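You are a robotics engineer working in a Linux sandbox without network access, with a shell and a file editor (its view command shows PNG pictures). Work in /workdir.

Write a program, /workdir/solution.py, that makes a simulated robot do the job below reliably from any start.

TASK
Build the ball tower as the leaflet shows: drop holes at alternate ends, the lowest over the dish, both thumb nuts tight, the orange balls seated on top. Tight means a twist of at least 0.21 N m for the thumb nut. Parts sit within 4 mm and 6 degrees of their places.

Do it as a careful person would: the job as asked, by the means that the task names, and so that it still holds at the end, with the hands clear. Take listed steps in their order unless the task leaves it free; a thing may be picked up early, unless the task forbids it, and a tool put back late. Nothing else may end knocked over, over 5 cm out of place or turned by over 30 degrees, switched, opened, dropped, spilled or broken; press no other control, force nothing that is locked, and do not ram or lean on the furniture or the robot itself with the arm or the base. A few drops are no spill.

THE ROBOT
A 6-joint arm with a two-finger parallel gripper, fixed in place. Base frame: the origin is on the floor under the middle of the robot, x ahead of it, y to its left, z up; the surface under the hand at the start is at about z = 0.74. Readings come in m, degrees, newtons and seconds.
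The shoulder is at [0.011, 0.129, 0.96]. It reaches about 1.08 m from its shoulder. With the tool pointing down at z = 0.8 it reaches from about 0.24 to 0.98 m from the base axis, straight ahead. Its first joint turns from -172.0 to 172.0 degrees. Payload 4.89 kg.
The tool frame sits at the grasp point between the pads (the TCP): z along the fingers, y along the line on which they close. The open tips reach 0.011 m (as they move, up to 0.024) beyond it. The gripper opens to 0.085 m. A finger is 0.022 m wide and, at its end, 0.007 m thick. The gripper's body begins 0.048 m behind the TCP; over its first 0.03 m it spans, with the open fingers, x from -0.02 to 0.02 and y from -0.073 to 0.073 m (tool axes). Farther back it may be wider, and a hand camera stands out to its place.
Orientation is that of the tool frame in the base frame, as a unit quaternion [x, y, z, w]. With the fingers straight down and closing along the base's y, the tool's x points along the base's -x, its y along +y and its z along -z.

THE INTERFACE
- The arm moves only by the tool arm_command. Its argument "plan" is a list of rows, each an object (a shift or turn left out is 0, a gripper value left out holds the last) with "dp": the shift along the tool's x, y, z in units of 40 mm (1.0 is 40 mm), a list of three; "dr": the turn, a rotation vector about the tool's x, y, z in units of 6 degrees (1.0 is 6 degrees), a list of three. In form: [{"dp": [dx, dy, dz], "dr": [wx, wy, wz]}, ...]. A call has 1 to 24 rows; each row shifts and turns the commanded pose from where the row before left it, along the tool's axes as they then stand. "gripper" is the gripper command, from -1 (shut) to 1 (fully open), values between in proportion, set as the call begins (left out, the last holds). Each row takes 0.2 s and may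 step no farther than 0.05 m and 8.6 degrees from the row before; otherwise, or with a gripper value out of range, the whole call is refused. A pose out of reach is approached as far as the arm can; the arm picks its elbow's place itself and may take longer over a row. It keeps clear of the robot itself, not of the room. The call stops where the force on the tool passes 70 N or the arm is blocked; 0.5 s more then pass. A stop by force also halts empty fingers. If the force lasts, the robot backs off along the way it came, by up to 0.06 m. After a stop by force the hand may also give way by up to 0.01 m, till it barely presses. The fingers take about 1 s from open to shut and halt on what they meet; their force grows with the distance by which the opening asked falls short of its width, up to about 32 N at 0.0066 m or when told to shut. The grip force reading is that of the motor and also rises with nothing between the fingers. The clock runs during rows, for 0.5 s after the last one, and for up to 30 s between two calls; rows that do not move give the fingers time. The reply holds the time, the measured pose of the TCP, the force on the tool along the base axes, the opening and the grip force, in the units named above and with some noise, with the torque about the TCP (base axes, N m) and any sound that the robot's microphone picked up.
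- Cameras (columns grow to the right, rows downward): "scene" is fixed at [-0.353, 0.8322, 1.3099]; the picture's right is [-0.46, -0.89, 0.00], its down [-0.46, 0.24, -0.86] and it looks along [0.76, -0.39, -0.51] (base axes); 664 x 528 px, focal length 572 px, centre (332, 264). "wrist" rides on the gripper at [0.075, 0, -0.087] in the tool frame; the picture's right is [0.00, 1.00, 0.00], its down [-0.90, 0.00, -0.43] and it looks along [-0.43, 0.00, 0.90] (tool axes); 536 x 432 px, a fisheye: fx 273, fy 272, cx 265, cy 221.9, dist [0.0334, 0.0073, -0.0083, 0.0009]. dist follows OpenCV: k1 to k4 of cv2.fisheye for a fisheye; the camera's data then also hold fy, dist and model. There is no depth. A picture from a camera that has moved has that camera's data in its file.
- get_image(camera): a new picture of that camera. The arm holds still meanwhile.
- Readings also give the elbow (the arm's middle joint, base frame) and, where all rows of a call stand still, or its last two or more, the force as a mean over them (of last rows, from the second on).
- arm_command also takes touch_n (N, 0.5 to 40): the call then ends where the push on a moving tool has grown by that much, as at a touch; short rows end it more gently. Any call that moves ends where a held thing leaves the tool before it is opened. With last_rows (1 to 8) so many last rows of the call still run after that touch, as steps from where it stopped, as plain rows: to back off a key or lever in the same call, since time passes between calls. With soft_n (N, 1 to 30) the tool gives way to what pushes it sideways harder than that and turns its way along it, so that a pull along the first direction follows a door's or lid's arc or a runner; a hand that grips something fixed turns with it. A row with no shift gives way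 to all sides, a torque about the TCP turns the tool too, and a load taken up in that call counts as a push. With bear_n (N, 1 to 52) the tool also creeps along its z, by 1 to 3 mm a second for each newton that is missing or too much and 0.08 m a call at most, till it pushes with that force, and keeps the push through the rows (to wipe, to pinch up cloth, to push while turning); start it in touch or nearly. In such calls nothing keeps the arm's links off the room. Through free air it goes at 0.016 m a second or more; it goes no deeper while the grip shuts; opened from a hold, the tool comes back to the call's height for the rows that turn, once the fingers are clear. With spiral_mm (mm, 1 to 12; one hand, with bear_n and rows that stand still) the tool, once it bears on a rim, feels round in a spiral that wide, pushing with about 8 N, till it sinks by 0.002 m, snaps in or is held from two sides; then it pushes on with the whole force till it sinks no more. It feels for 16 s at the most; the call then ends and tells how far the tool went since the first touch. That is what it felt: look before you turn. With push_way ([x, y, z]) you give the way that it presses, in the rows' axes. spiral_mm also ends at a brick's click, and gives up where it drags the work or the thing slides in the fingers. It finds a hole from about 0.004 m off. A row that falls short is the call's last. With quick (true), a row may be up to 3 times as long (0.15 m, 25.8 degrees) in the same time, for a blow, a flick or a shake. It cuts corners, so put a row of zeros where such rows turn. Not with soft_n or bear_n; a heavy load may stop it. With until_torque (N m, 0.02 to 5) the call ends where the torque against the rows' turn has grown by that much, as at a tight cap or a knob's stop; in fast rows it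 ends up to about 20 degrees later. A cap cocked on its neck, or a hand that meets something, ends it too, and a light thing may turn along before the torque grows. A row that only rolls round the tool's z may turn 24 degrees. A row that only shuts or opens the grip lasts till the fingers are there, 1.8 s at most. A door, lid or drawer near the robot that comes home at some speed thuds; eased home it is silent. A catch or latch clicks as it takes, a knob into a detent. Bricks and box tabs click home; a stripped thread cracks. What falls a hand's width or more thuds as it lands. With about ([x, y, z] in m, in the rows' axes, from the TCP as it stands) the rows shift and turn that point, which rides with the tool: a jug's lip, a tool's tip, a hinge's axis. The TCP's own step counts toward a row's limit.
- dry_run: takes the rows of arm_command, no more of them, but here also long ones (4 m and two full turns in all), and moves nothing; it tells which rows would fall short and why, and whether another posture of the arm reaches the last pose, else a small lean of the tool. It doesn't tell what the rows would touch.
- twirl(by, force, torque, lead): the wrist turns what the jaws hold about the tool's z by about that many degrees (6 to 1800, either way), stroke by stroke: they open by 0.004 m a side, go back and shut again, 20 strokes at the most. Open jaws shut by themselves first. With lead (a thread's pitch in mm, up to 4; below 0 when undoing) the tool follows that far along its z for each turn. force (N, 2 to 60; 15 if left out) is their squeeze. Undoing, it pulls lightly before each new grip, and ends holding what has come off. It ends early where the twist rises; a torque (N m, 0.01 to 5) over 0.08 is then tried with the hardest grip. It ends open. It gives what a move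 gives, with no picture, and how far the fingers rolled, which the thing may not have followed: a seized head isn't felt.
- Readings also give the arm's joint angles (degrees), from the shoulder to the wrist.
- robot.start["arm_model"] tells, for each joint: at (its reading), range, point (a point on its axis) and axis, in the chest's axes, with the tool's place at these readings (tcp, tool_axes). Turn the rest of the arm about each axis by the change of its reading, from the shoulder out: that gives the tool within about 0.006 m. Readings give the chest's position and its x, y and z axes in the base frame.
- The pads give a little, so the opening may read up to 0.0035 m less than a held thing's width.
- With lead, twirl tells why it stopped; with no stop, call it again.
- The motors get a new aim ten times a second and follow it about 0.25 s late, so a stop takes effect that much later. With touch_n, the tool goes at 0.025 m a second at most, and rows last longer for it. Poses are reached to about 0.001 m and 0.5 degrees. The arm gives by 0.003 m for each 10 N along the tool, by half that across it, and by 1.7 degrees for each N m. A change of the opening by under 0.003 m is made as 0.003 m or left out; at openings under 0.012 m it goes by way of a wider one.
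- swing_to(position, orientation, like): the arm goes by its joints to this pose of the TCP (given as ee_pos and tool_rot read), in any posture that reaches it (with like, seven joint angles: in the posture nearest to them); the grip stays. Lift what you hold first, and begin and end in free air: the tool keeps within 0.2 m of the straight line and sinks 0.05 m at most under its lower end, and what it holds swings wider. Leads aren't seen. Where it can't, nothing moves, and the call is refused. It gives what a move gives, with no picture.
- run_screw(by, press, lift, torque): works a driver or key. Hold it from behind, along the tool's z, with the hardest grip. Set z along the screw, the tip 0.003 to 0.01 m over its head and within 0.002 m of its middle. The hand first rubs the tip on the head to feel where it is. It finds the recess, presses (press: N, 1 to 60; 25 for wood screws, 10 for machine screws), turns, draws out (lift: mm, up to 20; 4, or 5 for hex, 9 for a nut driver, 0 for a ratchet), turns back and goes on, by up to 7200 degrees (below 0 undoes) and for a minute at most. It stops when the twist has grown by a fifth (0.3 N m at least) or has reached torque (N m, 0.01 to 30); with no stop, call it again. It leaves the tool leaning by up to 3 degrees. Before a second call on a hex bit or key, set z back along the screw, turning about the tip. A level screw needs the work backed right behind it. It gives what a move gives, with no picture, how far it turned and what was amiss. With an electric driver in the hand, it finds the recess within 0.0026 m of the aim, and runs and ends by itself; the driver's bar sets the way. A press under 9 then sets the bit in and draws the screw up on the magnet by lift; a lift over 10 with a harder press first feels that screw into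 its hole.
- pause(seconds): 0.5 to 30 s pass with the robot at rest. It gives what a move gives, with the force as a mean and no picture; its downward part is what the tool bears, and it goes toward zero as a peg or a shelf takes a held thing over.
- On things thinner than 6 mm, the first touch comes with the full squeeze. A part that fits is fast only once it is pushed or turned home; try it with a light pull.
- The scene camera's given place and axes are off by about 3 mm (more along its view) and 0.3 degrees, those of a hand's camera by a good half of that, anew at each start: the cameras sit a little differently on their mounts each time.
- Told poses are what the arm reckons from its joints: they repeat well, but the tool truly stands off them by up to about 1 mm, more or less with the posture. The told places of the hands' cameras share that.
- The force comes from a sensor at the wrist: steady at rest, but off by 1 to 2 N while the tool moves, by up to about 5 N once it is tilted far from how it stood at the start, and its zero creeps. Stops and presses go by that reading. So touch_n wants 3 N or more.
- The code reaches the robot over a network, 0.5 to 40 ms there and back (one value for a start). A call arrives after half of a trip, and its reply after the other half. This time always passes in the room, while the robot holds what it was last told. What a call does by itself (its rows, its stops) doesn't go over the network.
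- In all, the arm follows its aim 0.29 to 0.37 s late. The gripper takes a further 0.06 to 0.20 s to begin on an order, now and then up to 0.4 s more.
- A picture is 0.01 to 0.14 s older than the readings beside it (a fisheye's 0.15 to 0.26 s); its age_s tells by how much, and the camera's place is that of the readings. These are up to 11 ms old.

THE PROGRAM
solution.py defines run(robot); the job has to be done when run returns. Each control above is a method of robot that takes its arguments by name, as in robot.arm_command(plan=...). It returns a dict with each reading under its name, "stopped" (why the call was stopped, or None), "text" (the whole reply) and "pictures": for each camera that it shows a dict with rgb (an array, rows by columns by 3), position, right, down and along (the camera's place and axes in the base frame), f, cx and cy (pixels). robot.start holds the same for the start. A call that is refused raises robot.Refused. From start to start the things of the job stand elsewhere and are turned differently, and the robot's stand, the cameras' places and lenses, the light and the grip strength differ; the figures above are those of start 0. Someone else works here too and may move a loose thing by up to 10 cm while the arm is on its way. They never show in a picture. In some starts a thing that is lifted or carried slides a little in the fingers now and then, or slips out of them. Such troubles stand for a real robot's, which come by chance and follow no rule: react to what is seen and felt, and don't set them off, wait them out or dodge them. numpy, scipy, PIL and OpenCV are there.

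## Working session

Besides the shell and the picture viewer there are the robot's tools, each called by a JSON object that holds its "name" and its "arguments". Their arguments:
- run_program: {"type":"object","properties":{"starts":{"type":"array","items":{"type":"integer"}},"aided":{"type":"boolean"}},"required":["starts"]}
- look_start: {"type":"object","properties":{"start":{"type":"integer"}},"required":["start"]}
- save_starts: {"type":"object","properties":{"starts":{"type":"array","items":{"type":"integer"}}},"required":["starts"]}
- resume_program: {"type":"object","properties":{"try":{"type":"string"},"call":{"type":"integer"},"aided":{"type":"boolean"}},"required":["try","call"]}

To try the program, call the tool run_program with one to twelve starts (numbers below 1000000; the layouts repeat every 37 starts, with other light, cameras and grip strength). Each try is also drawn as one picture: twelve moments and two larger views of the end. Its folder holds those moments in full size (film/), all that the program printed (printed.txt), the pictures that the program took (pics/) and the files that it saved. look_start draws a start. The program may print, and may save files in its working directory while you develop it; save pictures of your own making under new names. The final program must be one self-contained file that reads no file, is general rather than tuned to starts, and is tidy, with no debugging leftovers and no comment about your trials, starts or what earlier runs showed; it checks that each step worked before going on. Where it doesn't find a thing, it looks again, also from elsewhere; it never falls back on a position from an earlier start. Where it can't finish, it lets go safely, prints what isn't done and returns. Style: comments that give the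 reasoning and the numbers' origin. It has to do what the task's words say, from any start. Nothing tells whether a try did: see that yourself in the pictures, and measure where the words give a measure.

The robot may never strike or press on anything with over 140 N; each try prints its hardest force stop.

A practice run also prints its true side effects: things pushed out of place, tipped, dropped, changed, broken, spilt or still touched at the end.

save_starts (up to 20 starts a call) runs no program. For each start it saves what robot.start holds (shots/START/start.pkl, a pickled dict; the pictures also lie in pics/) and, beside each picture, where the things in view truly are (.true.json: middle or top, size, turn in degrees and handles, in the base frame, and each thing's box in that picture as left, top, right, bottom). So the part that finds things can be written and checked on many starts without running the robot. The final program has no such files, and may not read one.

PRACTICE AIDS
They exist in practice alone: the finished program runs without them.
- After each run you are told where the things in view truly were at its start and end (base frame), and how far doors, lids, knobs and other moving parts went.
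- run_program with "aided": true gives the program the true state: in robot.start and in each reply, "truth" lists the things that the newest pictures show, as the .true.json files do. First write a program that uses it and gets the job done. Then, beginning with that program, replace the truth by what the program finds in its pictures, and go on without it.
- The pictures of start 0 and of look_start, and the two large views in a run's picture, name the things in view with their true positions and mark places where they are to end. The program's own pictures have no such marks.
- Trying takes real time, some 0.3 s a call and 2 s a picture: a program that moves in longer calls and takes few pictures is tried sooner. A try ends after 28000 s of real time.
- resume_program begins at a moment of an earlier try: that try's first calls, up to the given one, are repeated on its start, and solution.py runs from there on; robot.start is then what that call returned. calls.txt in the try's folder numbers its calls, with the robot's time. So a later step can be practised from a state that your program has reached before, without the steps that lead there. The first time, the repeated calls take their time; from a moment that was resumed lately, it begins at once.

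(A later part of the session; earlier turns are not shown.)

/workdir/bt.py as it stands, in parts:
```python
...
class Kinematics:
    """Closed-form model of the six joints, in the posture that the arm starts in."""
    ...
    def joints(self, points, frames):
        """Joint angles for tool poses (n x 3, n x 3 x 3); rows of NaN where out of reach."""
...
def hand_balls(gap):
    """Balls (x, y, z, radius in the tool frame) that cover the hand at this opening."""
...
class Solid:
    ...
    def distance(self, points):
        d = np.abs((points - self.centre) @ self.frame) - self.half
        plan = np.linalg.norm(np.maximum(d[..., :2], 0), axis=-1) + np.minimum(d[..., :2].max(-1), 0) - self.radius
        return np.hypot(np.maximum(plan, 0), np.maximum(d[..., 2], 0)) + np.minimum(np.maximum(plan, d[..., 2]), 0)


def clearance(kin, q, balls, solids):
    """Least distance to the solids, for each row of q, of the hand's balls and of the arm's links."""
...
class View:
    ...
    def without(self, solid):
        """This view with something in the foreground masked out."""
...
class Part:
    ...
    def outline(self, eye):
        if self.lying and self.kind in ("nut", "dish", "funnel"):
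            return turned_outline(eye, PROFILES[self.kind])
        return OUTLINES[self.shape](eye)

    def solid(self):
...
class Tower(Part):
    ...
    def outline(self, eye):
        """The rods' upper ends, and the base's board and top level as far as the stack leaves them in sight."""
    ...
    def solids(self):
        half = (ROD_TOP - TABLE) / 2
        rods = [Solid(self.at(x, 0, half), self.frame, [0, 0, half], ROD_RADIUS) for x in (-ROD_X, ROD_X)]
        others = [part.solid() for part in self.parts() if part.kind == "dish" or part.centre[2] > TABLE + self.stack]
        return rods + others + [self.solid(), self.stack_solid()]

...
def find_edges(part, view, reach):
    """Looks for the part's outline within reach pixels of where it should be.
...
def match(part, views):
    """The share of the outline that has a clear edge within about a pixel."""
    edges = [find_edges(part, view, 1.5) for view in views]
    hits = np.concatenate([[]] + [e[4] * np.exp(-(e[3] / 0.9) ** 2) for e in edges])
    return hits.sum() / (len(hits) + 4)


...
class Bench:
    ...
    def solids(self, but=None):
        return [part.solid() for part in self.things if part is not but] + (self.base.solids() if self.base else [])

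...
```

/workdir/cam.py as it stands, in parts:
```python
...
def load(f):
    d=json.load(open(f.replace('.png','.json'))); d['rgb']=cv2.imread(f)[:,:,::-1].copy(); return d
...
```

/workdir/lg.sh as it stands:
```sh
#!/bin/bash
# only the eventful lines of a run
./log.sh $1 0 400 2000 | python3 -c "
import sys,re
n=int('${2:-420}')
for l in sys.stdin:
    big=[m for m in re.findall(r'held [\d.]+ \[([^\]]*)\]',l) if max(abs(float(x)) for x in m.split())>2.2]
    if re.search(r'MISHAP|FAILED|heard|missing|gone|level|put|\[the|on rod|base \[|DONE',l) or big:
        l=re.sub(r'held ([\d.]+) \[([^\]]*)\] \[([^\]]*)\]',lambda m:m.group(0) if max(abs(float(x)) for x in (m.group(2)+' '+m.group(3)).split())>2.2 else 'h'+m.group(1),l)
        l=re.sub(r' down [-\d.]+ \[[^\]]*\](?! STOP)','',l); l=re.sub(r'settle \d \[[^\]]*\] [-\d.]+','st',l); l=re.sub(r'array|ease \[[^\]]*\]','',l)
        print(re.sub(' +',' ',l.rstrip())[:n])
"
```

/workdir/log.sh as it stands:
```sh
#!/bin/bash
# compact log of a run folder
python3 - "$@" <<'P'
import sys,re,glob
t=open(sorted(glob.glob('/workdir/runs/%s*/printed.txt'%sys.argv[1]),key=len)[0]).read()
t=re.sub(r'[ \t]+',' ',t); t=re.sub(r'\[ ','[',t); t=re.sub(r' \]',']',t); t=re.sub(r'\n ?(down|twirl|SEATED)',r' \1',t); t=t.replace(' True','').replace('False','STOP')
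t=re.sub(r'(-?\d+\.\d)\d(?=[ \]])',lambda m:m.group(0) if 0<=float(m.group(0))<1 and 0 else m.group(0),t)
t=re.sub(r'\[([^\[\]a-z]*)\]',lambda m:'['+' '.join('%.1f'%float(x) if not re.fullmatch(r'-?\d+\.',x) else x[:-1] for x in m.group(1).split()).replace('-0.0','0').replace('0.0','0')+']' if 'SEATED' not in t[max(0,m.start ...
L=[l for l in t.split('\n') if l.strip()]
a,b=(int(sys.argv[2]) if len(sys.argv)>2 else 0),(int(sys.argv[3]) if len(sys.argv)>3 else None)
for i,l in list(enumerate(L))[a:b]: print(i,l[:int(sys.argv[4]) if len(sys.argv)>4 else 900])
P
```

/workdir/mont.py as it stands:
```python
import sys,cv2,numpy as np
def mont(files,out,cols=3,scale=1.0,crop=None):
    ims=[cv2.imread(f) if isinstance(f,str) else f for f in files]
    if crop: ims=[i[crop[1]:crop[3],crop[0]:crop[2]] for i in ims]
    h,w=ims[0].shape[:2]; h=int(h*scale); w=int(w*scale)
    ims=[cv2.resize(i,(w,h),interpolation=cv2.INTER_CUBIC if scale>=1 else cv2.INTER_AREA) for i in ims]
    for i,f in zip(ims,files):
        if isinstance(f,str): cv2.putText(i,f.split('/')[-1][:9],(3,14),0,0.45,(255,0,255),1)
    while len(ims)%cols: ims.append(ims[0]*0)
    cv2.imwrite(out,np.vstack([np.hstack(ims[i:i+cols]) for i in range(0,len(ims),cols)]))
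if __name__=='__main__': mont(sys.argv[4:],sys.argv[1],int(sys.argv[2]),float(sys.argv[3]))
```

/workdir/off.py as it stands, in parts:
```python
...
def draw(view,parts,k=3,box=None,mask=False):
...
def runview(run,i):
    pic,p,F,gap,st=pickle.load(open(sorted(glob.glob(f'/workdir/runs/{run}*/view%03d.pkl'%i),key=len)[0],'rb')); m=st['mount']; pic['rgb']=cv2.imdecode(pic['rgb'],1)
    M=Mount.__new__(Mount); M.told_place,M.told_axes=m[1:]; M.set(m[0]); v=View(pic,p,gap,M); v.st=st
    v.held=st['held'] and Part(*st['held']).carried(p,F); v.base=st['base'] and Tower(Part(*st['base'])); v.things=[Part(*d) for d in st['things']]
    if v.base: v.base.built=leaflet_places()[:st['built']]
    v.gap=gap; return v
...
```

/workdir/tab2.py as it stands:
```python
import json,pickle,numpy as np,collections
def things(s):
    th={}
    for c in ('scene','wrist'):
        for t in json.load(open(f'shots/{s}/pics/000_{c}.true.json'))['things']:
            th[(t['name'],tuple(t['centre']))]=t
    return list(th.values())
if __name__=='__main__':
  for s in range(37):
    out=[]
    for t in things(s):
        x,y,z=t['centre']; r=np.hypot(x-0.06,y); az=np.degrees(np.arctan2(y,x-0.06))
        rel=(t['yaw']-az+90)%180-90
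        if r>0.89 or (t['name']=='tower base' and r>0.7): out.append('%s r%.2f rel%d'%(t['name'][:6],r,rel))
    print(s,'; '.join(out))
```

```bash
cd /workdir && ./lg.sh 051_start101 1500 | cut -c1-1500; for s in 96 100 102 104 78; do echo "== $s"; ./lg.sh 051_start$s 330; done; grep -c "sight [0-9.]* \[[^]]*\] 0\.[0-4]" runs/05[01]*/printed.txt
```

```text
5 MISHAP | t181 c81 v25
6 tower (0.7637369458999101, ([-0.17, 0.35, 0.])) missing spacer 1 [(([632.41, 341.45, 752.]), 0, 0.84, 234)] | t215 c99 v32
9 take red 0 [18 0] 0.85 [0.8 0.2] gap 33.9 38.0 h0.8 h0.75 h0.78 sight 0.8 [-0.4 -0.9] 0.8 st down 163.56 [0.3 0.4 1.2] STOP held 0.76 [0.1 -0.1 -0.9] [-0.1 -4.4 0.1] level [3.0 3.9 -0] -3.06 down 150.1 [-0.4 0.4 0.3] STOP held 0.74 [0.3 0.1 -1.1] [0.2 -2.9 -0.3] level [2.1 2.2 -0] -19.98 down 149.76 [-0.2 2.7 0.9] STOP held 0.73 [0.5 0 -1.6] [-0.1 -3.1 0.2] level [1.9 2.5 -0] -19.66 down 19.29 [-1.2 0.7 1.1] STOP h0.78 level [0.3 -0.3 0] -156.94 down 19.88 [-1.5 1.1 1.4] STOP h0.79 level [-0.2 -0.2 0] -156.7 down 18.45 [-1.9 0.8 0.9] STOP h0.76 level [-0.2 -0.1 0] -158.38 down 17.01 [-1.4 0.6 1.2] STOP h0.74 level [-0.3 0 0] -159.52 h0.83 h0.82 sight 0.8 [-0.9 -0.2] 0.78 st down 166.25 [1.3 0.4 0.8] STOP held 0.76 [0.4 -0.1 -1.5] [0 -3.5 0.1] level [2.3 2.8 -0] -2.47 down 166.29 [0.7 -0.7 1.1] STOP held 0.78 [0.5 -0.1 -1.2] [-0.1 -3.0 0.1] level [2.1 2.8 -0] -2.71 h0.83 h0.83 sight 0.77 [0.2 -0.2] 0.74 st down 176.12 [-0.3 -1.0 -0.7] STOP h0.85 level [0.3 0.8 -0] 1.1 down 174.5 [0.6 -0.4 -0.5] STOP h0.86 level [0.8 0.5 -0] -0.68 h0.81 h0.83 sight 0.78 [-0.5 -0.2] 0.79 st down 168.21 [-0.1 0.6 -0.1] STOP held 0.8 [0.5 -0.1 -0.8] [-0.1 -3.2 0.1] level [2.4 2.9 -0] -0.87 STO
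10 MISHAP | t665 c371 v84
11 tower (0.406752092651498, ([319.73, 100.96, 0.])) tower (0.8389710771790484, ([0.54, 1.07, 0.])) put 4.32 | t711 c392 v90
12 take red 0 [6 0] 0.89 [0.4 -1.3] gap 33.9 37.4 h0.73 low 145 186 h0.71 h0.75 sight 0.8 [0.4 0.4] 0.82 st down 151.82 [-0.5 0.7 0.7] STOP held 0.76 [-0.1 0 -0.2] [0 -3.3 -0.1] level [2.1 2.2 -0] -18.65 SEATED red 0.83/1.0 | t794 c433 v99
15 take yellow 0 [-10 9] 0.88 [0.7 0.6] gap 34.7 40.7 held 0.68 [-0.1 -0.1 -2.4] [-0.3 -0.9 0.3] put 1.2 | t907 c485 v109
16 take yellow 0 [12 0] 0.89 [0.6 -1.8] gap 33.9 37.3 h0.82 low 49 230 h0.84 h0.83 sight 0.84 [-0.2 -0.6] 0.78 st down 117.96 [1.0 0.3 -0.1] STOP held 0.77 [-0.1 0 -0.6] [-0.1 -2.9 0] level [1.8 2.3 -0] -13.95 SEATED yellow 0.81/0.3 | t1007 c531 v115
23 take bar 0 [38 -15] 0.87 [-0.2 0.8] gap 36.8 39.2 h0.8 low 233 0 put 0.91 | t1321 c678 v143
31 take funnel 0 [6 0] 0.83 [0 0.6] gap 50.9 40.5 h0.56 low 147 120 h0.58 sight 0.69 [0.3 -0.2] st down 6.38 [0 0.6 -0.7] STOP h0.64 level [-0.1 0.1 0] -18.64 down 6.96 [0.1 1.0 0.3] STOP h0.65 level [-0.1 -0.2 0] -18.1 h0.56 sight 0.66 [-0.5 0.4] st down 0.36 [-0.1 0.5 -0.1] STOP SEATED funnel 0.80/0.4 | t1933 c826 v171
35 DONE cpu 66
== 96
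8 take yellow 0 [-10 9] 0.75 [0.6 0.3] gap 6.7 31.6 held 0.75 [0 1.7 -1.3] [-8.3 -0 1.7] put -0.61 | t390 c177 v43
17 take nut 0 [45 0] 0.79 [-0.5 -0.8] gap 27.7 28.0 h0.77 low 260 0 put -0.2 | t822 c384 v81
19 take nut 0 [10 0] 0.73 [-1.0 -0.3] gap 27.7 26.8 h0.51 low 255 0 put 0.54 | t1056 c424 v87
29 DONE cpu 76
== 100
8 take yellow 0 [0 15] 0.87 [0 -0.1] gap 7.2 24.3 held 0.83 [0.3 1.9 -1.6] [-15.1 -0.3 -0.3] low 250 0 put -1.38 | t373 c177 v43
14 take spacer 90 [-38 0] 0.4 [-0.3 0.6] gap 16.4 20.0 h0.72 low 236 0 put 2.65 | t636 c306 v67
18 take nut 0 [30 0] 0.72 [-0.3 0.2] gap 27.2 21.5 h0.72 low 273 0 put -0.01 | t816 c398 v83
20 take nut 0 [20 0] 0.66 [-0.3 0.6] gap 27.2 19.6 h0.56 low 261 0 put -0.23 | t1038 c435 v89
30 DONE cpu 57
== 102
8 take yellow 0 [0 12] 0.86 [-0.1 0.4] gap 7.2 37.8 held 0.77 [0.2 1.7 -0.7] [-12.2 0.4 0.3] low 247 70 put 0.0 | t383 c175 v43
12 take green 0 [0 0] 0.63 [-0.3 -0.2] gap 34.0 35.1 h0.59 low 313 167 h0.67 h0.66 sight 0.69 [0 0] 0.7 st down 43.22 [-0.9 -0.5 0.6] STOP h0.65 level [0.1 -0.3 0] -55.47 down -1.04 [-0.8 0.1 1.5] STOP SEATED green 0.71/0.1 | t605 c283 v62
14 take spacer 90 [52 0] 1.0 [-0.7 0.7] gap 16.8 31.0 h0.52 low 75 0 put 0.19 | t676 c315 v68
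18 take nut 0 [20 0] 0.71 [-0.1 0.4] gap 28.1 35.9 h0.66 low 96 0 put -0.2 | t853 c399 v84
20 take nut 0 [10 0] 0.72 [0.2 0.8] gap 27.6 32.3 h0.51 low 57 0 put -0.14 | t1083 c438 v90
30 DONE cpu 59
== 104
8 take yellow 0 [0 24] 0.89 [0.3 -0.3] gap 6.5 34.2 held 0.74 [0.3 3.2 -4.8] [-24.2 0.2 0] low 384 0 put -0.62 | t376 c177 v43
10 take spacer 0 [18 0] 0.62 [0.8 -0.2] gap 18.0 30.2 h0.58 low 25 123 h0.49 sight 0.85 [-0.2 0] 0.34 st down 44.57 [0.3 -0.3 -0.4] STOP h0.47 level [0.1 -0.5 0] -16.96 SEATED spacer 0.54/0.3 | t481 c228 v53
12 take green 0 [0 0] 0.85 [0.7 0] gap 33.8 32.3 h0.75 low 249 169 h0.79 h0.79 sight 0.8 [-0.1 -0.6] 0.8 st down 43.82 [1.3 0.1 -0.5] STOP h0.79 level [-0.3 0 0] -54.2 SEATED green 0.76/0.3 | t592 c283 v63
15 take blue 0 [6 0] 0.87 [0.2 -0.4] gap 33.8 32.5 h0.75 low 187 153 h0.74 h0.74 sight 0.77 [0 0.2] 0.72 st down 34.59 [0 1.0 0.9] STOP held 0.76 [-0.1 0 -0.5] [0.1 -3.2 0] level [3.0 -0.5 0] -18.54 down 39.06 [-0.2 0.4 -0.3] STOP h0.77 level [2.3 -0.4 0] -15.97 down 34.73 [0.3 0.2 1.1] STOP held 0.78 [-0.1 0 0] [0.1 -3.3 -0.2] 
18 take nut 0 [20 0] 0.63 [0.3 0.5] gap 27.7 29.5 h0.35 low 116 0 put 0.23 | t1047 c434 v90
28 DONE cpu 52
== 78
3 take spacer 0 [0 0] 0.52 [0.1 0.9] gap 16.8 18.9 h0.82 low 40 120 h0.81 sight 0.73 [-0.1 0] 0.71 st down 44.35 [0.3 1.2 -1.1] STOP h0.68 level [0.2 -0.5 0] -17.79 SEATED spacer 0.65/0.6 | t174 c83 v25
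5 MISHAP | t193 c93 v27
6 tower (0.7007097333699835, ([-0.46, -0.64, 0.])) missing spacer 1 [(([280.57, 570.22, 749.]), 90, 0.97, 164)] | t228 c112 v34
9 take red 0 [6 0] 0.88 [1.2 -0.2] gap 34.0 21.9 h0.79 low 299 144 held 0.7 [-0.3 -0.1 2.6] [0 -1.4 0.2] h0.73 sight 0.74 [0 -1.4] 0.8 st down 152.17 [2.9 -1.1 0.2] STOP held 0.76 [-0.4 0 -0.1] [0 -3.0 -0.1] level [2.5 2.5 -0] -18.02 down 0.44 [0.5 -0.3 0.3] STOP SEATED red 0.84/1.5 | t371 c177 v47
12 MISHAP | t430 c206 v53
13 tower (0.7470244928456581, ([-0.65, -0.87, 0.])) missing spacer 1 [(([455.07, 529.76, 752.]), 0, 0.88, 242)] | t471 c224 v60
16 take yellow 0 [6 0] 0.89 [0.2 0.1] gap 34.0 22.0 h0.77 h0.79 h0.79 sight 0.76 [-0.1 -1.1] 0.79 st down 129.43 [-0.2 0 1.0] STOP held 0.82 [0 0 -0.2] [0 -4.4 0] level [3.2 3.2 -0] 0.27 down 112.89 [0.1 0.4 0.9] STOP held 0.75 [-0.1 0 0] [0.2 -3.3 -0.5] level [2.7 2.3 -0] -18.38 SEATED yellow 0.82/1.5 | t643 c302 v75
21 take spacer 90 [-32 0] 0.56 [1.0 -0.4] gap 16.4 19.3 h0.59 low 48 0 put 1.17 | t861 c403 v94
24 take bar 0 [0 24] 0.85 [1.2 0.5] gap 3.2 19.4 held 0.68 [-1.4 6.3 -3.7] [-23.4 -1.7 -0.2] low 254 0 put 0.53 | t991 c465 v105
26 take nut 0 [10 0] 0.62 [0.2 1.3] gap 28.0 22.2 h0.59 low 265 0 put 0.46 | t1080 c508 v112
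28 take nut 0 [52 0] 0.67 [-0.3 0.8] gap 28.0 20.7 h0.65 low 264 0 put 0.49 | t1314 c546 v118
38 DONE cpu 61
runs/050_start13/printed.txt:1
runs/050_start51/printed.txt:0
runs/050_start52/printed.txt:0
runs/050_start54/printed.txt:1
runs/050_start55/printed.txt:1
runs/050_start56/printed.txt:1
runs/050_start57/printed.txt:2
runs/050_start58/printed.txt:1
runs/051_start100/printed.txt:0
runs/051_start101/printed.txt:0
runs/051_start102/printed.txt:0
runs/051_start104/printed.txt:4
runs/051_start108/printed.txt:0
runs/051_start78/printed.txt:1
runs/051_start96/printed.txt:0
runs/051_start97/printed.txt:5
```

```bash
cd /workdir && sed -n '1,330p' src/c_vision.py
```

```text
# --------------------------------------------------------------------------------------
# Pictures, outlines of the parts, and fitting the one to the other
# --------------------------------------------------------------------------------------

def camera_axes(picture):
    return np.column_stack([picture["right"], picture["down"], picture["along"]])


class Mount:
    """How the wrist camera sits in the tool's frame: as told, and how far that is off."""

    def __init__(self, picture, tcp, frame):
        self.told_place, self.told_axes = (picture["position"] - tcp) @ frame, frame.T @ camera_axes(picture)
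        self.set(np.zeros(6))

    def set(self, error):
        self.error = error
        self.place, self.axes = self.told_place + self.told_axes @ error[:3], self.told_axes @ turn(error[3:])


class View:
    """A wrist picture. The camera is placed by the TCP's reading, so that what it sees and where
    the hand goes share the same errors; only its axes are told more finely than the tool's."""

    def __init__(self, picture, tcp, gap, mount):
        self.data, self.mount = picture, mount
        self.tcp, self.frame = tcp, camera_axes(picture) @ mount.told_axes.T
        self.image = cv2.GaussianBlur(picture["rgb"].astype(np.float32), (0, 0), 0.6)
        self.free = self.unhidden(gap)
        # The share of each pixel's surroundings that is burnt out to white.
        self.glare = cv2.blur(np.float32(self.image.min(2) > 244), (25, 25))

    @property
    def eye(self):
        return self.tcp + self.frame @ self.mount.place

    @property
    def axes(self):
        return self.frame @ self.mount.axes

    def project(self, points):
        """Pixels of points, by OpenCV's fisheye model."""
        d = self.data
        local = (points - self.eye) @ self.axes
        radius = np.hypot(local[..., 0], local[..., 1])
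        angle = np.minimum(np.arctan2(radius, local[..., 2]), 1.4)
        scale = angle * np.polyval([*d["dist"][::-1], 1], angle ** 2) / np.maximum(radius, 1e-9)
        return local[..., :2] * scale[..., None] * [d["f"], d["fy"]] + [d["cx"], d["cy"]]

    def unhidden(self, gap):
        """Mask of the pixels that show the room, not the hand or the lens's dark corners."""
        mask = np.zeros(self.image.shape[:2], np.uint8)
        cv2.circle(mask, (int(self.data["cx"]), int(self.data["cy"])), int(1.08 * self.data["f"]), 1, -1)
        mask[:3], mask[-3:], mask[:, :3], mask[:, -3:] = 0, 0, 0, 0
        tip, half = tip_reach(gap), gap / 2
        # Boxes round a finger, the links behind it, and the palm: x reach, y from and to, z from and to.
        boxes = [(0.0115, half, half + 0.009, tip - 0.04, tip), (0.009, half, half + 0.017, tip - 0.04, tip - 0.012),
                 (0.02, half - 0.002, half + 0.046, tip - 0.06, tip - 0.038),
                 (0.02, half / 2 - 0.004, 0.073, -0.07, tip - 0.056), (0.021, 0, 0.04, -0.07, -0.05)]
        for (x, y0, y1, z0, z1), sign in itertools.product(boxes, (1, -1)):
            corners = np.array(list(itertools.product((-x, x), (sign * y0, sign * y1), (z0, z1))))
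            pixels = self.project(self.tcp + corners @ self.frame.T)
            cv2.fillConvexPoly(mask, cv2.convexHull(np.int32(pixels + 0.5)), 0)
        return cv2.erode(mask, np.ones((3, 3), np.uint8))

    def without(self, solid):
        """This view with something in the foreground masked out."""
        twin = copy.copy(self)
        half = solid.half + [solid.radius + 0.001, solid.radius + 0.001, 0.001]
        if solid.radius:
            rim = np.vstack([arc(z * UP, half[0], 16)[:, :3] for z in (-half[2], half[2])])
        else:
            rim = np.array(list(itertools.product(np.linspace(-1, 1, 9), (-1, 1), (-1, 1)))) * half
        twin.free = self.free.copy()
        cv2.fillConvexPoly(twin.free, cv2.convexHull(np.int32(self.project(solid.centre + rim @ solid.frame.T) + 0.5)), 0)
        return twin

    def index(self, pixels):
        pixels = np.clip(pixels + 0.5, 0, np.array(self.free.shape[::-1]) - 1).astype(int)
        return pixels[..., 1], pixels[..., 0]

    def shows(self, pixels):
        return self.free[self.index(pixels)] > 0

    def colours(self, pixels):
        flat = np.float32(pixels).reshape(-1, pixels.shape[-2], 2)
        return cv2.remap(self.image, flat, None, cv2.INTER_LINEAR).reshape(*pixels.shape[:-1], 3)


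# An outline is a table with a row for each sample: the point, the direction along the
# edge, and its style: any edge, one that is darker on its left, a dark line or a bright line.
EDGE, HOLE, PRINT, RIM = range(4)


def segment(a, b, count, style=EDGE):
    a, b = np.array(a, float), np.array(b, float)
    points = a + ((np.arange(count) + 0.5) / count)[:, None] * (b - a)
    return np.column_stack([points, np.tile(unit(b - a), (count, 1)), np.full(count, style)])


def arc(centre, radius, count, style=EDGE, middle=0.0, span=360.0):
    angles = middle + span * ((np.arange(count) + 0.5) / count - 0.5)
    return np.column_stack([centre + radius * heading(angles), heading(angles + 90), np.full(count, style)])


def placed(rows, origin, frame=np.eye(3)):
    return np.column_stack([rows[:, :3] @ frame.T + origin, rows[:, 3:6] @ frame.T, rows[:, 6]])


def slab_outline(eye, size, thickness):
    """The edges of the face of a slab that is toward the eye, and the far edges of those sides that it sees."""
    middle = (size[2] - thickness / 2) * UP
    # The narrow faces are only taken where the eye is over 60 degrees off the wide ones.
    roll = turn([90 * round(bearing([(eye - middle)[2] * 1.7, -eye[1]]) / 90), 0, 0])
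    eye, size = (eye - middle) @ roll, np.abs([*size[:2], thickness] @ roll)
    corners = np.array([(1, -1, 1), (1, 1, 1), (-1, 1, 1), (-1, -1, 1)]) * size / 2
    rows = []
    for a, b in zip(corners, np.roll(corners, -1, 0)):
        top = segment(a, b, int(np.linalg.norm(b - a) / 0.007) + 3)
        sight = eye - top[:, :3]
        # The angle that the side fills. Under 0.009 (2.5 px) its two edges blur into one.
        width = size[2] * (sight @ np.cross(top[0, 3:6], UP)) / np.sum(sight ** 2, 1)
        rows += [top[(width < 0.001) | (width > 0.009)], placed(top[width > 0.009], -size[2] * UP)]
    return placed(np.vstack(rows), middle, roll)


def holes_outline(eye, holes, bottom, top):
    """The mouths of holes (x, radius) through a slab, on whichever face the eye sees well."""
    rise = unit(eye - (bottom + top) / 2 * UP)[2]
    if abs(rise) < 0.2:
        return []
    face = (top * UP, np.eye(3)) if rise > 0 else (bottom * UP, turn([180, 0, 0]))
    return [placed(arc([x, 0, 0], radius, int(7 + 1200 * radius), HOLE), *face) for x, radius in holes]


def tube_outline(eye, radius, height, bore, count=24, style=HOLE):
    """A tube that stands on the origin: its two sides, its rims, and the bore's mouth."""
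    toward, off = bearing(eye), np.hypot(*eye[:2])
    near = np.degrees(np.arccos(min(1, radius / max(off, 1e-6))))
    rows = []
    for z, facing in ((height, eye[2] - height), (0, -eye[2])):
        rise = facing / np.linalg.norm(eye - z * UP)
        if rise > 0.2:
            mouth = arc(z * UP, bore, count * 2 // 3, style)
            mouth[:, 3:6] *= 1 if z else -1
            rows += [arc(z * UP, radius, count), mouth]
        elif near > 30:
            rows.append(arc(z * UP, radius, count // 3, EDGE, toward, 1.5 * near))
    sides = int(height * off / np.linalg.norm(eye) / 0.003)
    if near > 30 and sides:
        rows += [segment(foot, foot + height * UP, sides) for foot in radius * heading(toward + np.array([near, -near]))]
    return np.vstack(rows)


def turned_outline(eye, profile):
    """All the rims and flanks of a round thing that the thing itself does not hide from the eye."""
    rows = [arc(z * UP, radius, int(8 + 1200 * radius)) for radius, z in profile if radius]
    for (r0, z0), (r1, z1) in zip(profile, profile[1:]):
        # Sights graze a cone this far round from the side that faces the eye.
        cosine = (r0 + (eye[2] - z0) * (r1 - r0) / (z1 - z0)) / max(np.hypot(*eye[:2]), 1e-6) if z1 > z0 else 1
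        for way in heading(bearing(eye) + np.degrees(np.arccos(cosine)) * np.array([1, -1])) if abs(cosine) < 1 else ():
            rows.append(segment(r0 * way + z0 * UP, r1 * way + z1 * UP, int((z1 - z0) / 0.003) + 1))
    rows = np.vstack(rows)
    # Each sight is followed through a drawing of the cross-section, at 4 px to the millimetre.
    body = cv2.erode(cv2.fillPoly(np.zeros((160, 160), np.uint8), [np.int32(profile * 4000 + 8)], 1), np.ones((3, 3)))
    sights = rows[:, None, :3] + np.linspace(0.001, 0.055, 55)[:, None] * unit(eye - rows[:, None, :3])
    across, up = np.int32(np.clip(np.array([np.hypot(*sights.T[:2]), sights.T[2]]) * 4000 + 8, 0, 159))
    return rows[~body[up, across].any(0)]


def ball_outline(eye, radius=0.0095):
    sight = eye - radius * UP
    axis = unit(sight)
    side = unit(np.cross(axis, [0.3, 1, 0]))
    sine = radius / np.linalg.norm(sight)
    return placed(arc(radius * sine * UP, radius * np.sqrt(1 - sine ** 2), 24), radius * UP,
                  np.column_stack([side, np.cross(axis, side), axis]))


def ramp_outline(eye):
    top, rise = BOXES["ramp"][2], unit(eye)[2]
    holes = [(-ROD_X, 0.0044), (ROD_X, 0.0044)] + [(DROP_X, 0.0105)] * int(rise < 0)
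    rows = [slab_outline(eye, BOXES["ramp"], top)] + holes_outline(eye, holes, 0, top)
    if rise > 0.2:
        # The channel: square at its shallow end, round about the drop hole.
        rows += [segment([-0.0845, 0.0105, top], [-0.0845, -0.0105, top], 6), arc([DROP_X, 0, top], 0.0105, 12, HOLE, 0, 170)]
        rows += [segment([-0.06, y, top], [DROP_X, y, top], 14) for y in (-0.0105, 0.0105)]
    return np.vstack(rows)


def bar_outline(eye):
    top, rise = BOXES["bar"][2], unit(eye)[2]
    holes = [(FUNNEL_X, 0.014), (SEATS_X[0], 0.006), (SEATS_X[1], 0.006)] + [(-ROD_X, 0.0043), (ROD_X, 0.0043)] * int(rise > 0)
    rows = [slab_outline(eye, BOXES["bar"], BAR_PLATE)] + holes_outline(eye, holes, top - BAR_PLATE, top)
    # From above, the plate hides the two legs that it stands on.
    for foot in np.array([[-ROD_X, 0, 0], [ROD_X, 0, 0]]) if eye[2] < 0.6 * abs(eye[1]) else ():
        rows.append(placed(tube_outline(eye - foot, 0.009, top - BAR_PLATE, 0.0044), foot))
    return np.vstack(rows)


def base_outline(eye):
    top = BOXES["base"][2]
    return np.vstack([slab_outline(eye, BOXES["base"], top), arc([DROP_X, 0, top], 0.0264, 40, PRINT)])


def leaflet_outline(eye):
    """The leaflet's edges; its foot lies along x and it leans back toward y."""
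    width, length, foot = BOXES["leaflet"]
    right, up = np.array([width / 2, 0, 0]), length * turn([LEAFLET_SLOPE, 0, 0])[:, 1]
    corners = np.array([-right, right, right + up, -right + up]) + foot * UP
    return np.vstack([segment(a, b, 25) for a, b in zip(corners, np.roll(corners, -1, 0))])


def in_fingers(eye):
    """Chamfers gleam like the face beside them, except this close, where they mirror the dark hand."""
    return np.linalg.norm(eye) < 0.165


def spacer_outline(eye):
    if not in_fingers(eye):
        return tube_outline(eye, 0.0088, 0.024, 0.0044)
    chamfer = 0.0007 * UP
    rows = placed(tube_outline(eye - chamfer, 0.009, 0.0226, 0.0051), chamfer)
    rows[rows[:, 6] == HOLE, 2] = 0.024 * (eye[2] > 0)
    return rows


def nut_outline(eye):
    """The upper face. The lower edge is rounded and stands on a collar, so it only shows from close by."""
    top = ROUND["nut"][1] * UP
    rows = [arc(top, 0.0136, 32), arc(top, 0.0049 if in_fingers(eye) else 0.0044, 20, HOLE)]
    return np.vstack(rows + [arc(0.0063 * UP, 0.014, 10, EDGE, bearing(eye), 110)] * int(in_fingers(eye) and unit(eye)[2] < 0.93))


def rim_outline(eye, kind):
    """The white rim, 2.6 mm thick, of dish or funnel. From afar it is one line."""
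    radius, height = ROUND[kind]
    if np.linalg.norm(eye) > 0.2:
        return arc(height * UP, radius - 0.0013, 40, RIM)
    outer = arc(height * UP, radius, 32, HOLE) * [1, 1, 1, -1, -1, -1, 1]
    return np.vstack([outer, arc(height * UP, radius - 0.0026, 32, HOLE)])


def funnel_outline(eye):
    """The rim, and both ends of the spout's bore as far as the eye can look in."""
    def seen_through(rows, radius, height):
        crossing = rows[:, :3] + (eye - rows[:, :3]) * (height - rows[:, 2:3]) / (eye[2] - rows[:, 2:3])
        return rows[np.hypot(*crossing.T[:2]) < radius - 0.001]

    (radius, height), bore, throat = ROUND["funnel"], 0.0104, 0.009
    spout = arc(throat * UP, bore, 24)
    if np.linalg.norm(eye) < 0.2:
        spout = np.vstack([spout, seen_through(arc(0 * UP, bore, 32), bore, throat)])
    return np.vstack([rim_outline(eye, "funnel"), seen_through(spout, radius - 0.0026, height)])


OUTLINES = {
    "base": base_outline,
    "ramp": ramp_outline,
    "bar": bar_outline,
    "board": lambda eye: slab_outline(eye, BOXES["board"], BOXES["board"][2]),
    "leaflet": leaflet_outline,
    "spacer": spacer_outline,
    "nut": nut_outline,
    "nut on rod": lambda eye: nut_outline(eye)[:32],       # the rod fills its bore
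    "dish": lambda eye: rim_outline(eye, "dish"),
    "funnel": funnel_outline,
    "ball": ball_outline,
}


class Part:
    """A thing of the kit. Its origin is the middle of its underside; long parts lie along their x."""

    def __init__(self, kind, origin, frame=np.eye(3), name=None):
        self.kind, self.name, self.shape = kind, name or kind, kind
        self.origin, self.frame = np.array(origin, float), frame
        self.match = 0.0

    def at(self, *local):
        return self.origin + np.array(local).squeeze() @ self.frame.T

    def moved(self, change, pivot=None):
        """A copy, shifted by change[:3] and turned by change[3:] (base axes) about a point."""
        pivot = self.centre if pivot is None else pivot
        spin = turn(change[3:])
        return self.carried(pivot + change[:3] - spin @ pivot, spin)

    def carried(self, point, frame):
        """Where a part that is given in the tool's frame is, with the tool at this pose."""
        twin = copy.copy(self)
        twin.origin, twin.frame = point + frame @ self.origin, frame @ self.frame
        return twin

    def in_tool(self, point, frame):
        return self.carried(-point @ frame, frame.T)

    @property
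    def yaw(self):
        return bearing(self.frame[:, 0])

    @property
    def height(self):
        return (BOXES.get(self.kind) or ROUND[self.kind])[-1]

    @property
    def centre(self):
        return self.at(0, 0, self.height / 2)

    @property
    def rolled(self):
        """Whether it is a spacer that lies on its side."""
        return self.kind == "spacer" and bool(abs(self.frame[2, 2]) < 0.7)

    @property
    def lying(self):
        """Whether it is more than 5 degrees off the upright."""
        return bool(self.frame[2, 2] < 0.996)

    @property
    def tilt(self):
        """As resting takes it."""
        return bearing([self.frame[2, 2], np.hypot(*self.frame[2, :2]) if self.kind in ROUND else self.frame[2, 1]])

    @property
    def floor(self):
        """The height of its lowest point."""
        out, up = PROFILES[self.kind].T
```

```bash
cd /workdir && sed -n '331,524p' src/c_vision.py
```

```text
        if self.kind == "ball":
            return self.centre[2] - out.max()
        if self.kind in ROUND:
            return self.origin[2] + np.min(up * self.frame[2, 2] - out * np.hypot(*self.frame[2, :2]))
        ends = BOXES[self.kind][0] / 2 * abs(self.frame[2, 0])
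        return self.origin[2] + np.min(up * self.frame[2, 2] - out * abs(self.frame[2, 1])) - ends

    @property
    def band(self):
        """Where the pads can hold it, which is where it is widest: that width, and the band's thickness and height."""
        out, up = PROFILES[self.kind].T
        return 2 * out.max(), np.ptp(up[out == out.max()]), np.mean(up[out == out.max()])

    @property
    def waist(self):
        return self.at(0, 0, self.band[2])

    def outline(self, eye):
        if self.lying and self.kind in ("nut", "dish", "funnel"):
            return turned_outline(eye, PROFILES[self.kind])
        return OUTLINES[self.shape](eye)

    def solid(self):
        if self.kind == "leaflet":
            # The face, and the stand behind it as a thick slab.
            frame, half = self.frame @ turn([LEAFLET_SLOPE, 0, 0]), np.array([*BOXES["leaflet"][:2], 0.15]) / 2
            return Solid(self.at(0, 0, self.height) + frame @ (half * [0, 1, -1]), frame, half)
        if self.kind in ROUND:
            return Solid(self.centre, self.frame, [0, 0, self.height / 2], ROUND[self.kind][0])
        return Solid(self.centre, self.frame, np.array(BOXES[self.kind]) / 2)


def resting(kind, point, yaw=0.0, tilt=0.0, floor=TABLE, name=None):
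    """A part with its band over a point. A round one is tilted toward yaw, a long one about its length."""
    part = Part(kind, 0 * UP, turn([0, 0, yaw]) @ turn([0, tilt, 0] if kind in ROUND else [tilt, 0, 0]), name)
    part.origin = np.append(point[:2] - part.waist[:2], floor - part.floor)
    return part


def in_sight(rows, eye, solids):
    """The samples of an outline that none of the solids hides from the eye."""
    for solid in solids:
        sights = rows[:, None, :3] + np.linspace(0, 1, 60)[:, None] * (eye - rows[:, None, :3])
        rows = rows[solid.distance(sights).min(1) > 0]
    return rows


class Tower(Part):
    """The base with its two rods, and the parts built onto it so far, in its own frame."""

    def __init__(self, base):
        super().__init__("base", base.origin, base.frame)
        self.built, self.rods_only = [], False

    @property
    def stack(self):
        return max([self.height] + [part.origin[2] + part.height for part in self.built if part.kind in BOXES])

    def parts(self):
        return [part.carried(self.origin, self.frame) for part in self.built]

    def outline(self, eye):
        """The rods' upper ends, and the base's board and top level as far as the stack leaves them in sight."""
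        top, rows = ROD_TOP - TABLE, []
        for foot in np.array([[-ROD_X, 0, 0], [ROD_X, 0, 0]]):
            rows.append(arc(foot + top * UP, ROD_RADIUS - 0.001, 16))       # inside the tip's chamfer
            for side in foot + ROD_RADIUS * heading(bearing(eye - foot) + np.array([88, -88])):
                rows.append(segment(side + (top - 0.002) * UP, side + (top - 0.06) * UP, 12))
        rows = np.vstack(rows + [base_outline(eye)] * (not self.rods_only))
        if self.stack > self.height:
            rows = in_sight(rows, eye, [Solid(self.stack / 2 * UP, np.eye(3), [0.122, 0.019, self.stack / 2])])
        for level in [part for part in self.built if part.kind in BOXES and not self.rods_only][-1:]:
            own = placed(level.outline((eye - level.origin) @ level.frame), level.origin, level.frame)
            rows = np.vstack([rows, own[np.hypot(np.abs(own[:, 0]) - ROD_X, own[:, 1]) > 0.014]])
        return in_sight(rows, eye, [part.solid() for part in self.built if part.kind in ("nut", "ball", "funnel")])

    def solids(self):
        half = (ROD_TOP - TABLE) / 2
        rods = [Solid(self.at(x, 0, half), self.frame, [0, 0, half], ROD_RADIUS) for x in (-ROD_X, ROD_X)]
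        others = [part.solid() for part in self.parts() if part.kind == "dish" or part.centre[2] > TABLE + self.stack]
        return rods + others + [self.solid(), self.stack_solid()]

    def stack_solid(self):
        return Solid(self.at(0, 0, self.stack / 2), self.frame, [0.12, 0.018, self.stack / 2])


def find_edges(part, view, reach):
    """Looks for the part's outline within reach pixels of where it should be.

    Gives, for the samples in view: their places on the part, the edge's normal in the
    picture, the pixel where the edge was found, its distance in pixels, and its clarity (0 to 1).
    """
    rows = part.outline((view.eye - part.origin) @ part.frame)
    pixels = view.project(part.at(rows[:, :3]))
    along = unit(view.project(part.at(rows[:, :3] + 1e-4 * rows[:, 3:6])) - pixels)
    normal = along[:, ::-1] * [-1, 1]
    seen = view.shows(pixels + 2 * normal) & view.shows(pixels - 2 * normal)
    seen &= np.minimum(*(view.image[view.index(pixels + side * normal)].min(1) for side in (-2, 2))) < 246
    rows, pixels, normal = rows[seen], pixels[seen], normal[seen]
    if not len(rows):
        return np.zeros((0, 3)), normal, pixels, np.zeros(0), np.zeros(0)
    steps = np.arange(-np.ceil(2 * reach) - 5, np.ceil(2 * reach) + 6) / 2
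    probes = pixels[:, None] + steps[None, :, None] * normal[:, None]
    profile = view.colours(probes)
    slope = profile[:, 5:-3] - profile[:, 3:-5]
    dip = (profile[:, 8:] + profile[:, :-8]).mean(2) / 2 - profile[:, 4:-4].mean(2)
    strength = np.choose(np.int32(rows[:, 6:]), [np.sqrt(np.mean(slope ** 2, 2)), slope.mean(2), dip, -dip])
    strength = np.maximum(strength, 0) * view.shows(probes[:, 4:-4])
    steps = steps[4:-4]
    peak = (strength[:, 1:-1] >= strength[:, :-2]) & (strength[:, 1:-1] >= strength[:, 2:])
    best = 1 + np.argmax(peak * np.sqrt(strength[:, 1:-1]) * np.exp(-(steps[1:-1] / reach) ** 2), 1)
    index = np.arange(len(rows))
    before, top, after = (strength[index, best + k] for k in (-1, 0, 1))
    offset = steps[best] + np.clip(0.25 * (before - after) / np.minimum(before - 2 * top + after, -1e-6), -0.25, 0.25)
    # Grain alone gives slopes of about 2 grey levels a pixel, a plain edge 8 and more.
    clarity = np.clip((top - 2) / 6, 0, 1) * peak[index, best - 1]
    return rows[:, :3], normal, pixels + offset[:, None] * normal, offset, clarity


def misses(part, view, edges):
    places, normal, found = edges[:3]
    return np.sum((view.project(part.at(places).reshape(-1, 3)) - found) * normal, 1)


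def edge_weights(edges, reach):
    offset, clarity = edges[3:]
    return np.sqrt(clarity / (1 + (offset / (0.35 * reach)) ** 2))


def match(part, views):
    """The share of the outline that has a clear edge within about a pixel."""
    edges = [find_edges(part, view, 1.5) for view in views]
    hits = np.concatenate([[]] + [e[4] * np.exp(-(e[3] / 0.9) ** 2) for e in edges])
    return hits.sum() / (len(hits) + 4)


# Ways in which a part may differ from a guess: one row for each, scaled by how much is likely.
ON_TABLE = np.diag([0.02, 0.02, 0, 0, 0, 10.0])[[0, 1, 5]]


def fit(part, views, freedom=ON_TABLE, reaches=(6, 4, 2.5, 1.5, 1.5), pivot=None):
    """Moves a copy of the part till its outline lies on the edges in the pictures."""
    amount = np.zeros(len(freedom))
    for reach in reaches:
        trials = [part.moved((amount + 1e-3 * nudge) @ freedom, pivot) for nudge in np.eye(len(freedom) + 1, len(freedom), -1)]
        rows = [np.zeros((0, len(trials)))]
        for view in views:
            edges = find_edges(trials[0], view, reach)
            rows.append(np.column_stack([misses(trial, view, edges) for trial in trials]) * edge_weights(edges, reach)[:, None])
        rows = np.vstack(rows)
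        slopes = (rows[:, 1:] - rows[:, :1]) / 1e-3
        amount -= np.linalg.solve(slopes.T @ slopes + np.eye(len(amount)), slopes.T @ rows[:, 0] + amount)
    result = part.moved(amount @ freedom, pivot)
    result.match = match(result, views)
    return result


def calibrate(sightings, mount):
    """Fits the camera's mount together with the parts; sightings pairs each part with its views.

    The part is first fitted in each view alone, so that the right edges are taken however far
    the views disagree.
    """
    parts, edges = [part for part, _ in sightings], []
    for part, seen_in in sightings:
        alone = [(fit(part, [view]), view) for view in seen_in]
        edges.append([(view, find_edges(own, view, 1.5)) for own, view in alone if own.match > 0.65])
    spread = np.array([0.002] * 3 + [0.2] * 3)  # how far the told mount is said to be off

    def residuals(i, part):
        return np.concatenate([[]] + [edge_weights(e, 1.5) * misses(part, view, e) for view, e in edges[i]])

    def with_mount(change):
        mount.set(mount.error + change * spread)
        return [residuals(i, part) for i, part in enumerate(parts)]

    for tolerance in (100, 2, 1, 0.7):
        now = with_mount(np.zeros(6))
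        nudged = [with_mount(1e-2 * step) for step in np.diff(np.eye(7, 6, -1), axis=0)]
        with_mount(-1e-2 * np.eye(6)[5])
        # Samples along one edge err alike, so they count for less against what was told.
        normal, right = 9 * np.eye(6 + 3 * len(parts)), np.zeros(6 + 3 * len(parts))
        right[:6] = 9 * mount.error / spread
        for i, part in enumerate(parts):
            slopes = np.column_stack([row[i] - now[i] for row in nudged]
                                     + [residuals(i, part.moved(1e-2 * way)) - now[i] for way in ON_TABLE]) / 1e-2
            weighted = slopes.T / (1 + (now[i] / tolerance) ** 2)
            index = np.r_[:6, 6 + 3 * i:9 + 3 * i]
            normal[np.ix_(index, index)] += weighted @ slopes
            right[index] += weighted @ now[i]
        change = -np.linalg.solve(normal, right)
        parts = [part.moved(change[6 + 3 * i:9 + 3 * i] @ ON_TABLE) for i, part in enumerate(parts)]
        with_mount(change[:6])
    return parts
```

```bash
cd /workdir && ./log.sh 051_start101 9 10 2600 | sed 's/held \([0-9.]*\) \[[^]]*\] \[[^]]*\]/h\1/g'; python3 - <<'E'
from off import *
st=pickle.load(open('shots/27/start.pkl','rb')); kin=Kinematics(st)
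for i in range(38,52):
    v=runview('051_start101',i)
    if v.held is None: continue
    q=kin.joints(v.tcp,v.frame); B=hand_balls(v.gap); P=v.tcp+B[:,:3]@v.frame.T
    d=np.array([s.distance(P)-B[:,3] for s in v.base.solids()[:2]]); j=np.unravel_index(d.argmin(),d.shape)
    print(i,v.tcp*1000,np.degrees(np.arcsin(v.frame[2,:2])).round(),'hand',round(d.min()*1000,1),B[j[1]]*1000,'arm',(clearance(kin,q,B,v.base.solids()+[p.solid() for p in v.things])[1]*1000).round(1),(v.tcp-v.base.origin)@v.base.frame*1000)
E
```

```text
9 take red 0 [18 0] 0.85 [0.8 0.2] gap 33.9 38.0 h0.8 h0.75 h0.78 sight 0.8 [-0.4 -0.9] 0.8 settle 2 [-0.2 -0.2] -0.03  down 163.56 [0.3 0.4 1.2] STOP h0.76 level [3.0 3.9 -0] -3.06  down 161.3 [1.0 0.6 -0.1]  down 150.1 [-0.4 0.4 0.3] STOP h0.74 level [2.1 2.2 -0] -19.98  down 149.76 [-0.2 2.7 0.9] STOP h0.73 level [1.9 2.5 -0] -19.66 ease [0.1 0 -0.5]  down 160.89 [0 -0.1 -0.5]  down 116.99 [0.1 -0.1 -0.3]  down 76.49 [-0.1 0.4 -0.5]  down 36.49 [-0.1 0.1 -0.3]  down 19.29 [-1.2 0.7 1.1] STOP h0.78 level [0.3 -0.3 0] -156.94  down 19.88 [-1.5 1.1 1.4] STOP h0.79 level [-0.2 -0.2 0] -156.7  down 18.45 [-1.9 0.8 0.9] STOP h0.76 level [-0.2 -0.1 0] -158.38  down 17.01 [-1.4 0.6 1.2] STOP h0.74 level [-0.3 0 0] -159.52 h0.83 h0.82 sight 0.8 [-0.9 -0.2] 0.78 settle 0 [0 -0.1] -0.02  down 166.25 [1.3 0.4 0.8] STOP h0.76 level [2.3 2.8 -0] -2.47  down 166.29 [0.7 -0.7 1.1] STOP h0.78 level [2.1 2.8 -0] -2.71 h0.83 h0.83 sight 0.77 [0.2 -0.2] 0.74 settle 3 [0.3 -0.2] -0.01  down 176.12 [-0.3 -1.0 -0.7] STOP h0.85 level [0.3 0.8 -0] 1.1  down 179.2 [-0.3 -0.6 -0.4]  down 174.5 [0.6 -0.4 -0.5] STOP h0.86 level [0.8 0.5 -0] -0.68 h0.81 h0.83 sight 0.78 [-0.5 -0.2] 0.79 settle 2 [0.2 0.2] -0.04  down 168.21 [-0.1 0.6 -0.1] STOP h0.8 level [2.4 2.9 -0] -0.87  down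 179.36 [-0.2 -0.1 -1.7]  down 166.36 [0.6 0.3 0.2] STOP h0.79 level [2.2 3.1 -0] -1.85 h0.85 h0.87 sight 0.77 [-0.4 -0.3] 0.76 settle 1 [-0.3 0.1] -0.03  down 177.01 [-0.4 0.4 0.9] STOP h0.88 level [-0.1 -0.3 0] 0.76  down 178.96 [0.1 0.6 -0.8] h0.85 level [-0.5 -0.3 0] 1.12 h0.85 h0.86 sight 0.77 [0.8 0.8] 0.73 settle 6 [-0.1 0.2] -0.03  down 176.78 [-0.8 -0.4 1.4] STOP h0.86 level [-0.1 -0.5 0] 0.77  down 178.84 [
38 [628.2 341.8 828.5] [-12.   0.] hand 27.7 [  0. -52. -72.  22.] arm [64.4] [-164.91   90.62   88.5 ]
39 [ 773.3   96.5 1024.6] [-12.   0.] hand 37.7 [ 8.   11.65 19.91  4.  ] arm [249.4] [104.54  -2.23 284.6 ]
42 [876.  240.7 826. ] [18. -0.] hand 93.3 [  0. -52. -72.  22.] arm [65.4] [ 89.95 173.61  86.  ]
43 [ 712.8  210.6 1024.5] [18. -0.] hand 87.6 [  8.   -20.45  18.73   4.  ] arm [243.9] [-15.37  45.36 284.5 ]
44 [ 654.1  140.8 1024.4] [18. -0.] hand 87.7 [ 8.   20.45 18.73  4.  ] arm [239.3] [-15.22 -45.84 284.4 ]
45 [683.  174.9 976.9] [17. -0.] hand 73.8 [ 8.   20.45 18.73  4.  ] arm [192.7] [-15.39  -0.42 236.9 ]
46 [684.8 173.8 963.7] [22. -0.] hand 64.7 [-44.   9. -91.  16.] arm [169.3] [-13.31  -0.08 223.7 ]
47 [685.2 173.  962.9] [25. -0.] hand 58.4 [-44.   9. -91.  16.] arm [162.] [-12.48  -0.42 222.9 ]
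48 [686.1 173.3 831.8] [28. -1.] hand -1.8 [ -36.    0. -178.   11.] arm [25.8] [-12.     0.39  91.8 ]
49 [685.9 173.  831.5] [28. -0.] hand -2.3 [ -36.    0. -178.   11.] arm [25.1] [-11.95   0.04  91.5 ]
50 [686.4 173.3 830.3] [28. -0.] hand -2.4 [ -36.    0. -178.   11.] arm [25.] [-11.77   0.59  90.3 ]
51 [685.6 173.8 829.4] [27. -0.] hand -2.1 [ -36.    0. -178.   11.] arm [24.8] [-12.7    0.45  89.4 ]
```

```bash
cd /workdir && python3 - <<'E'
from off import *
ims=[]
for i in (59,60,63,64):
    v=runview('051_start97',i); b=v.base; b.rods_only=True
    w=v.without(v.held.solid())
    print(i,len(find_edges(b,w,1.5)[0]),len(b.outline((v.eye-b.origin)@b.frame)),match(b,[w]))
    ims.append(draw(w,[b],1.5,mask=True))
mont(ims[:2],'v/a.png',2)
E
```

```text
59 0 80 0.0
60 0 80 0.0
63 0 80 0.0
64 0 80 0.0
```

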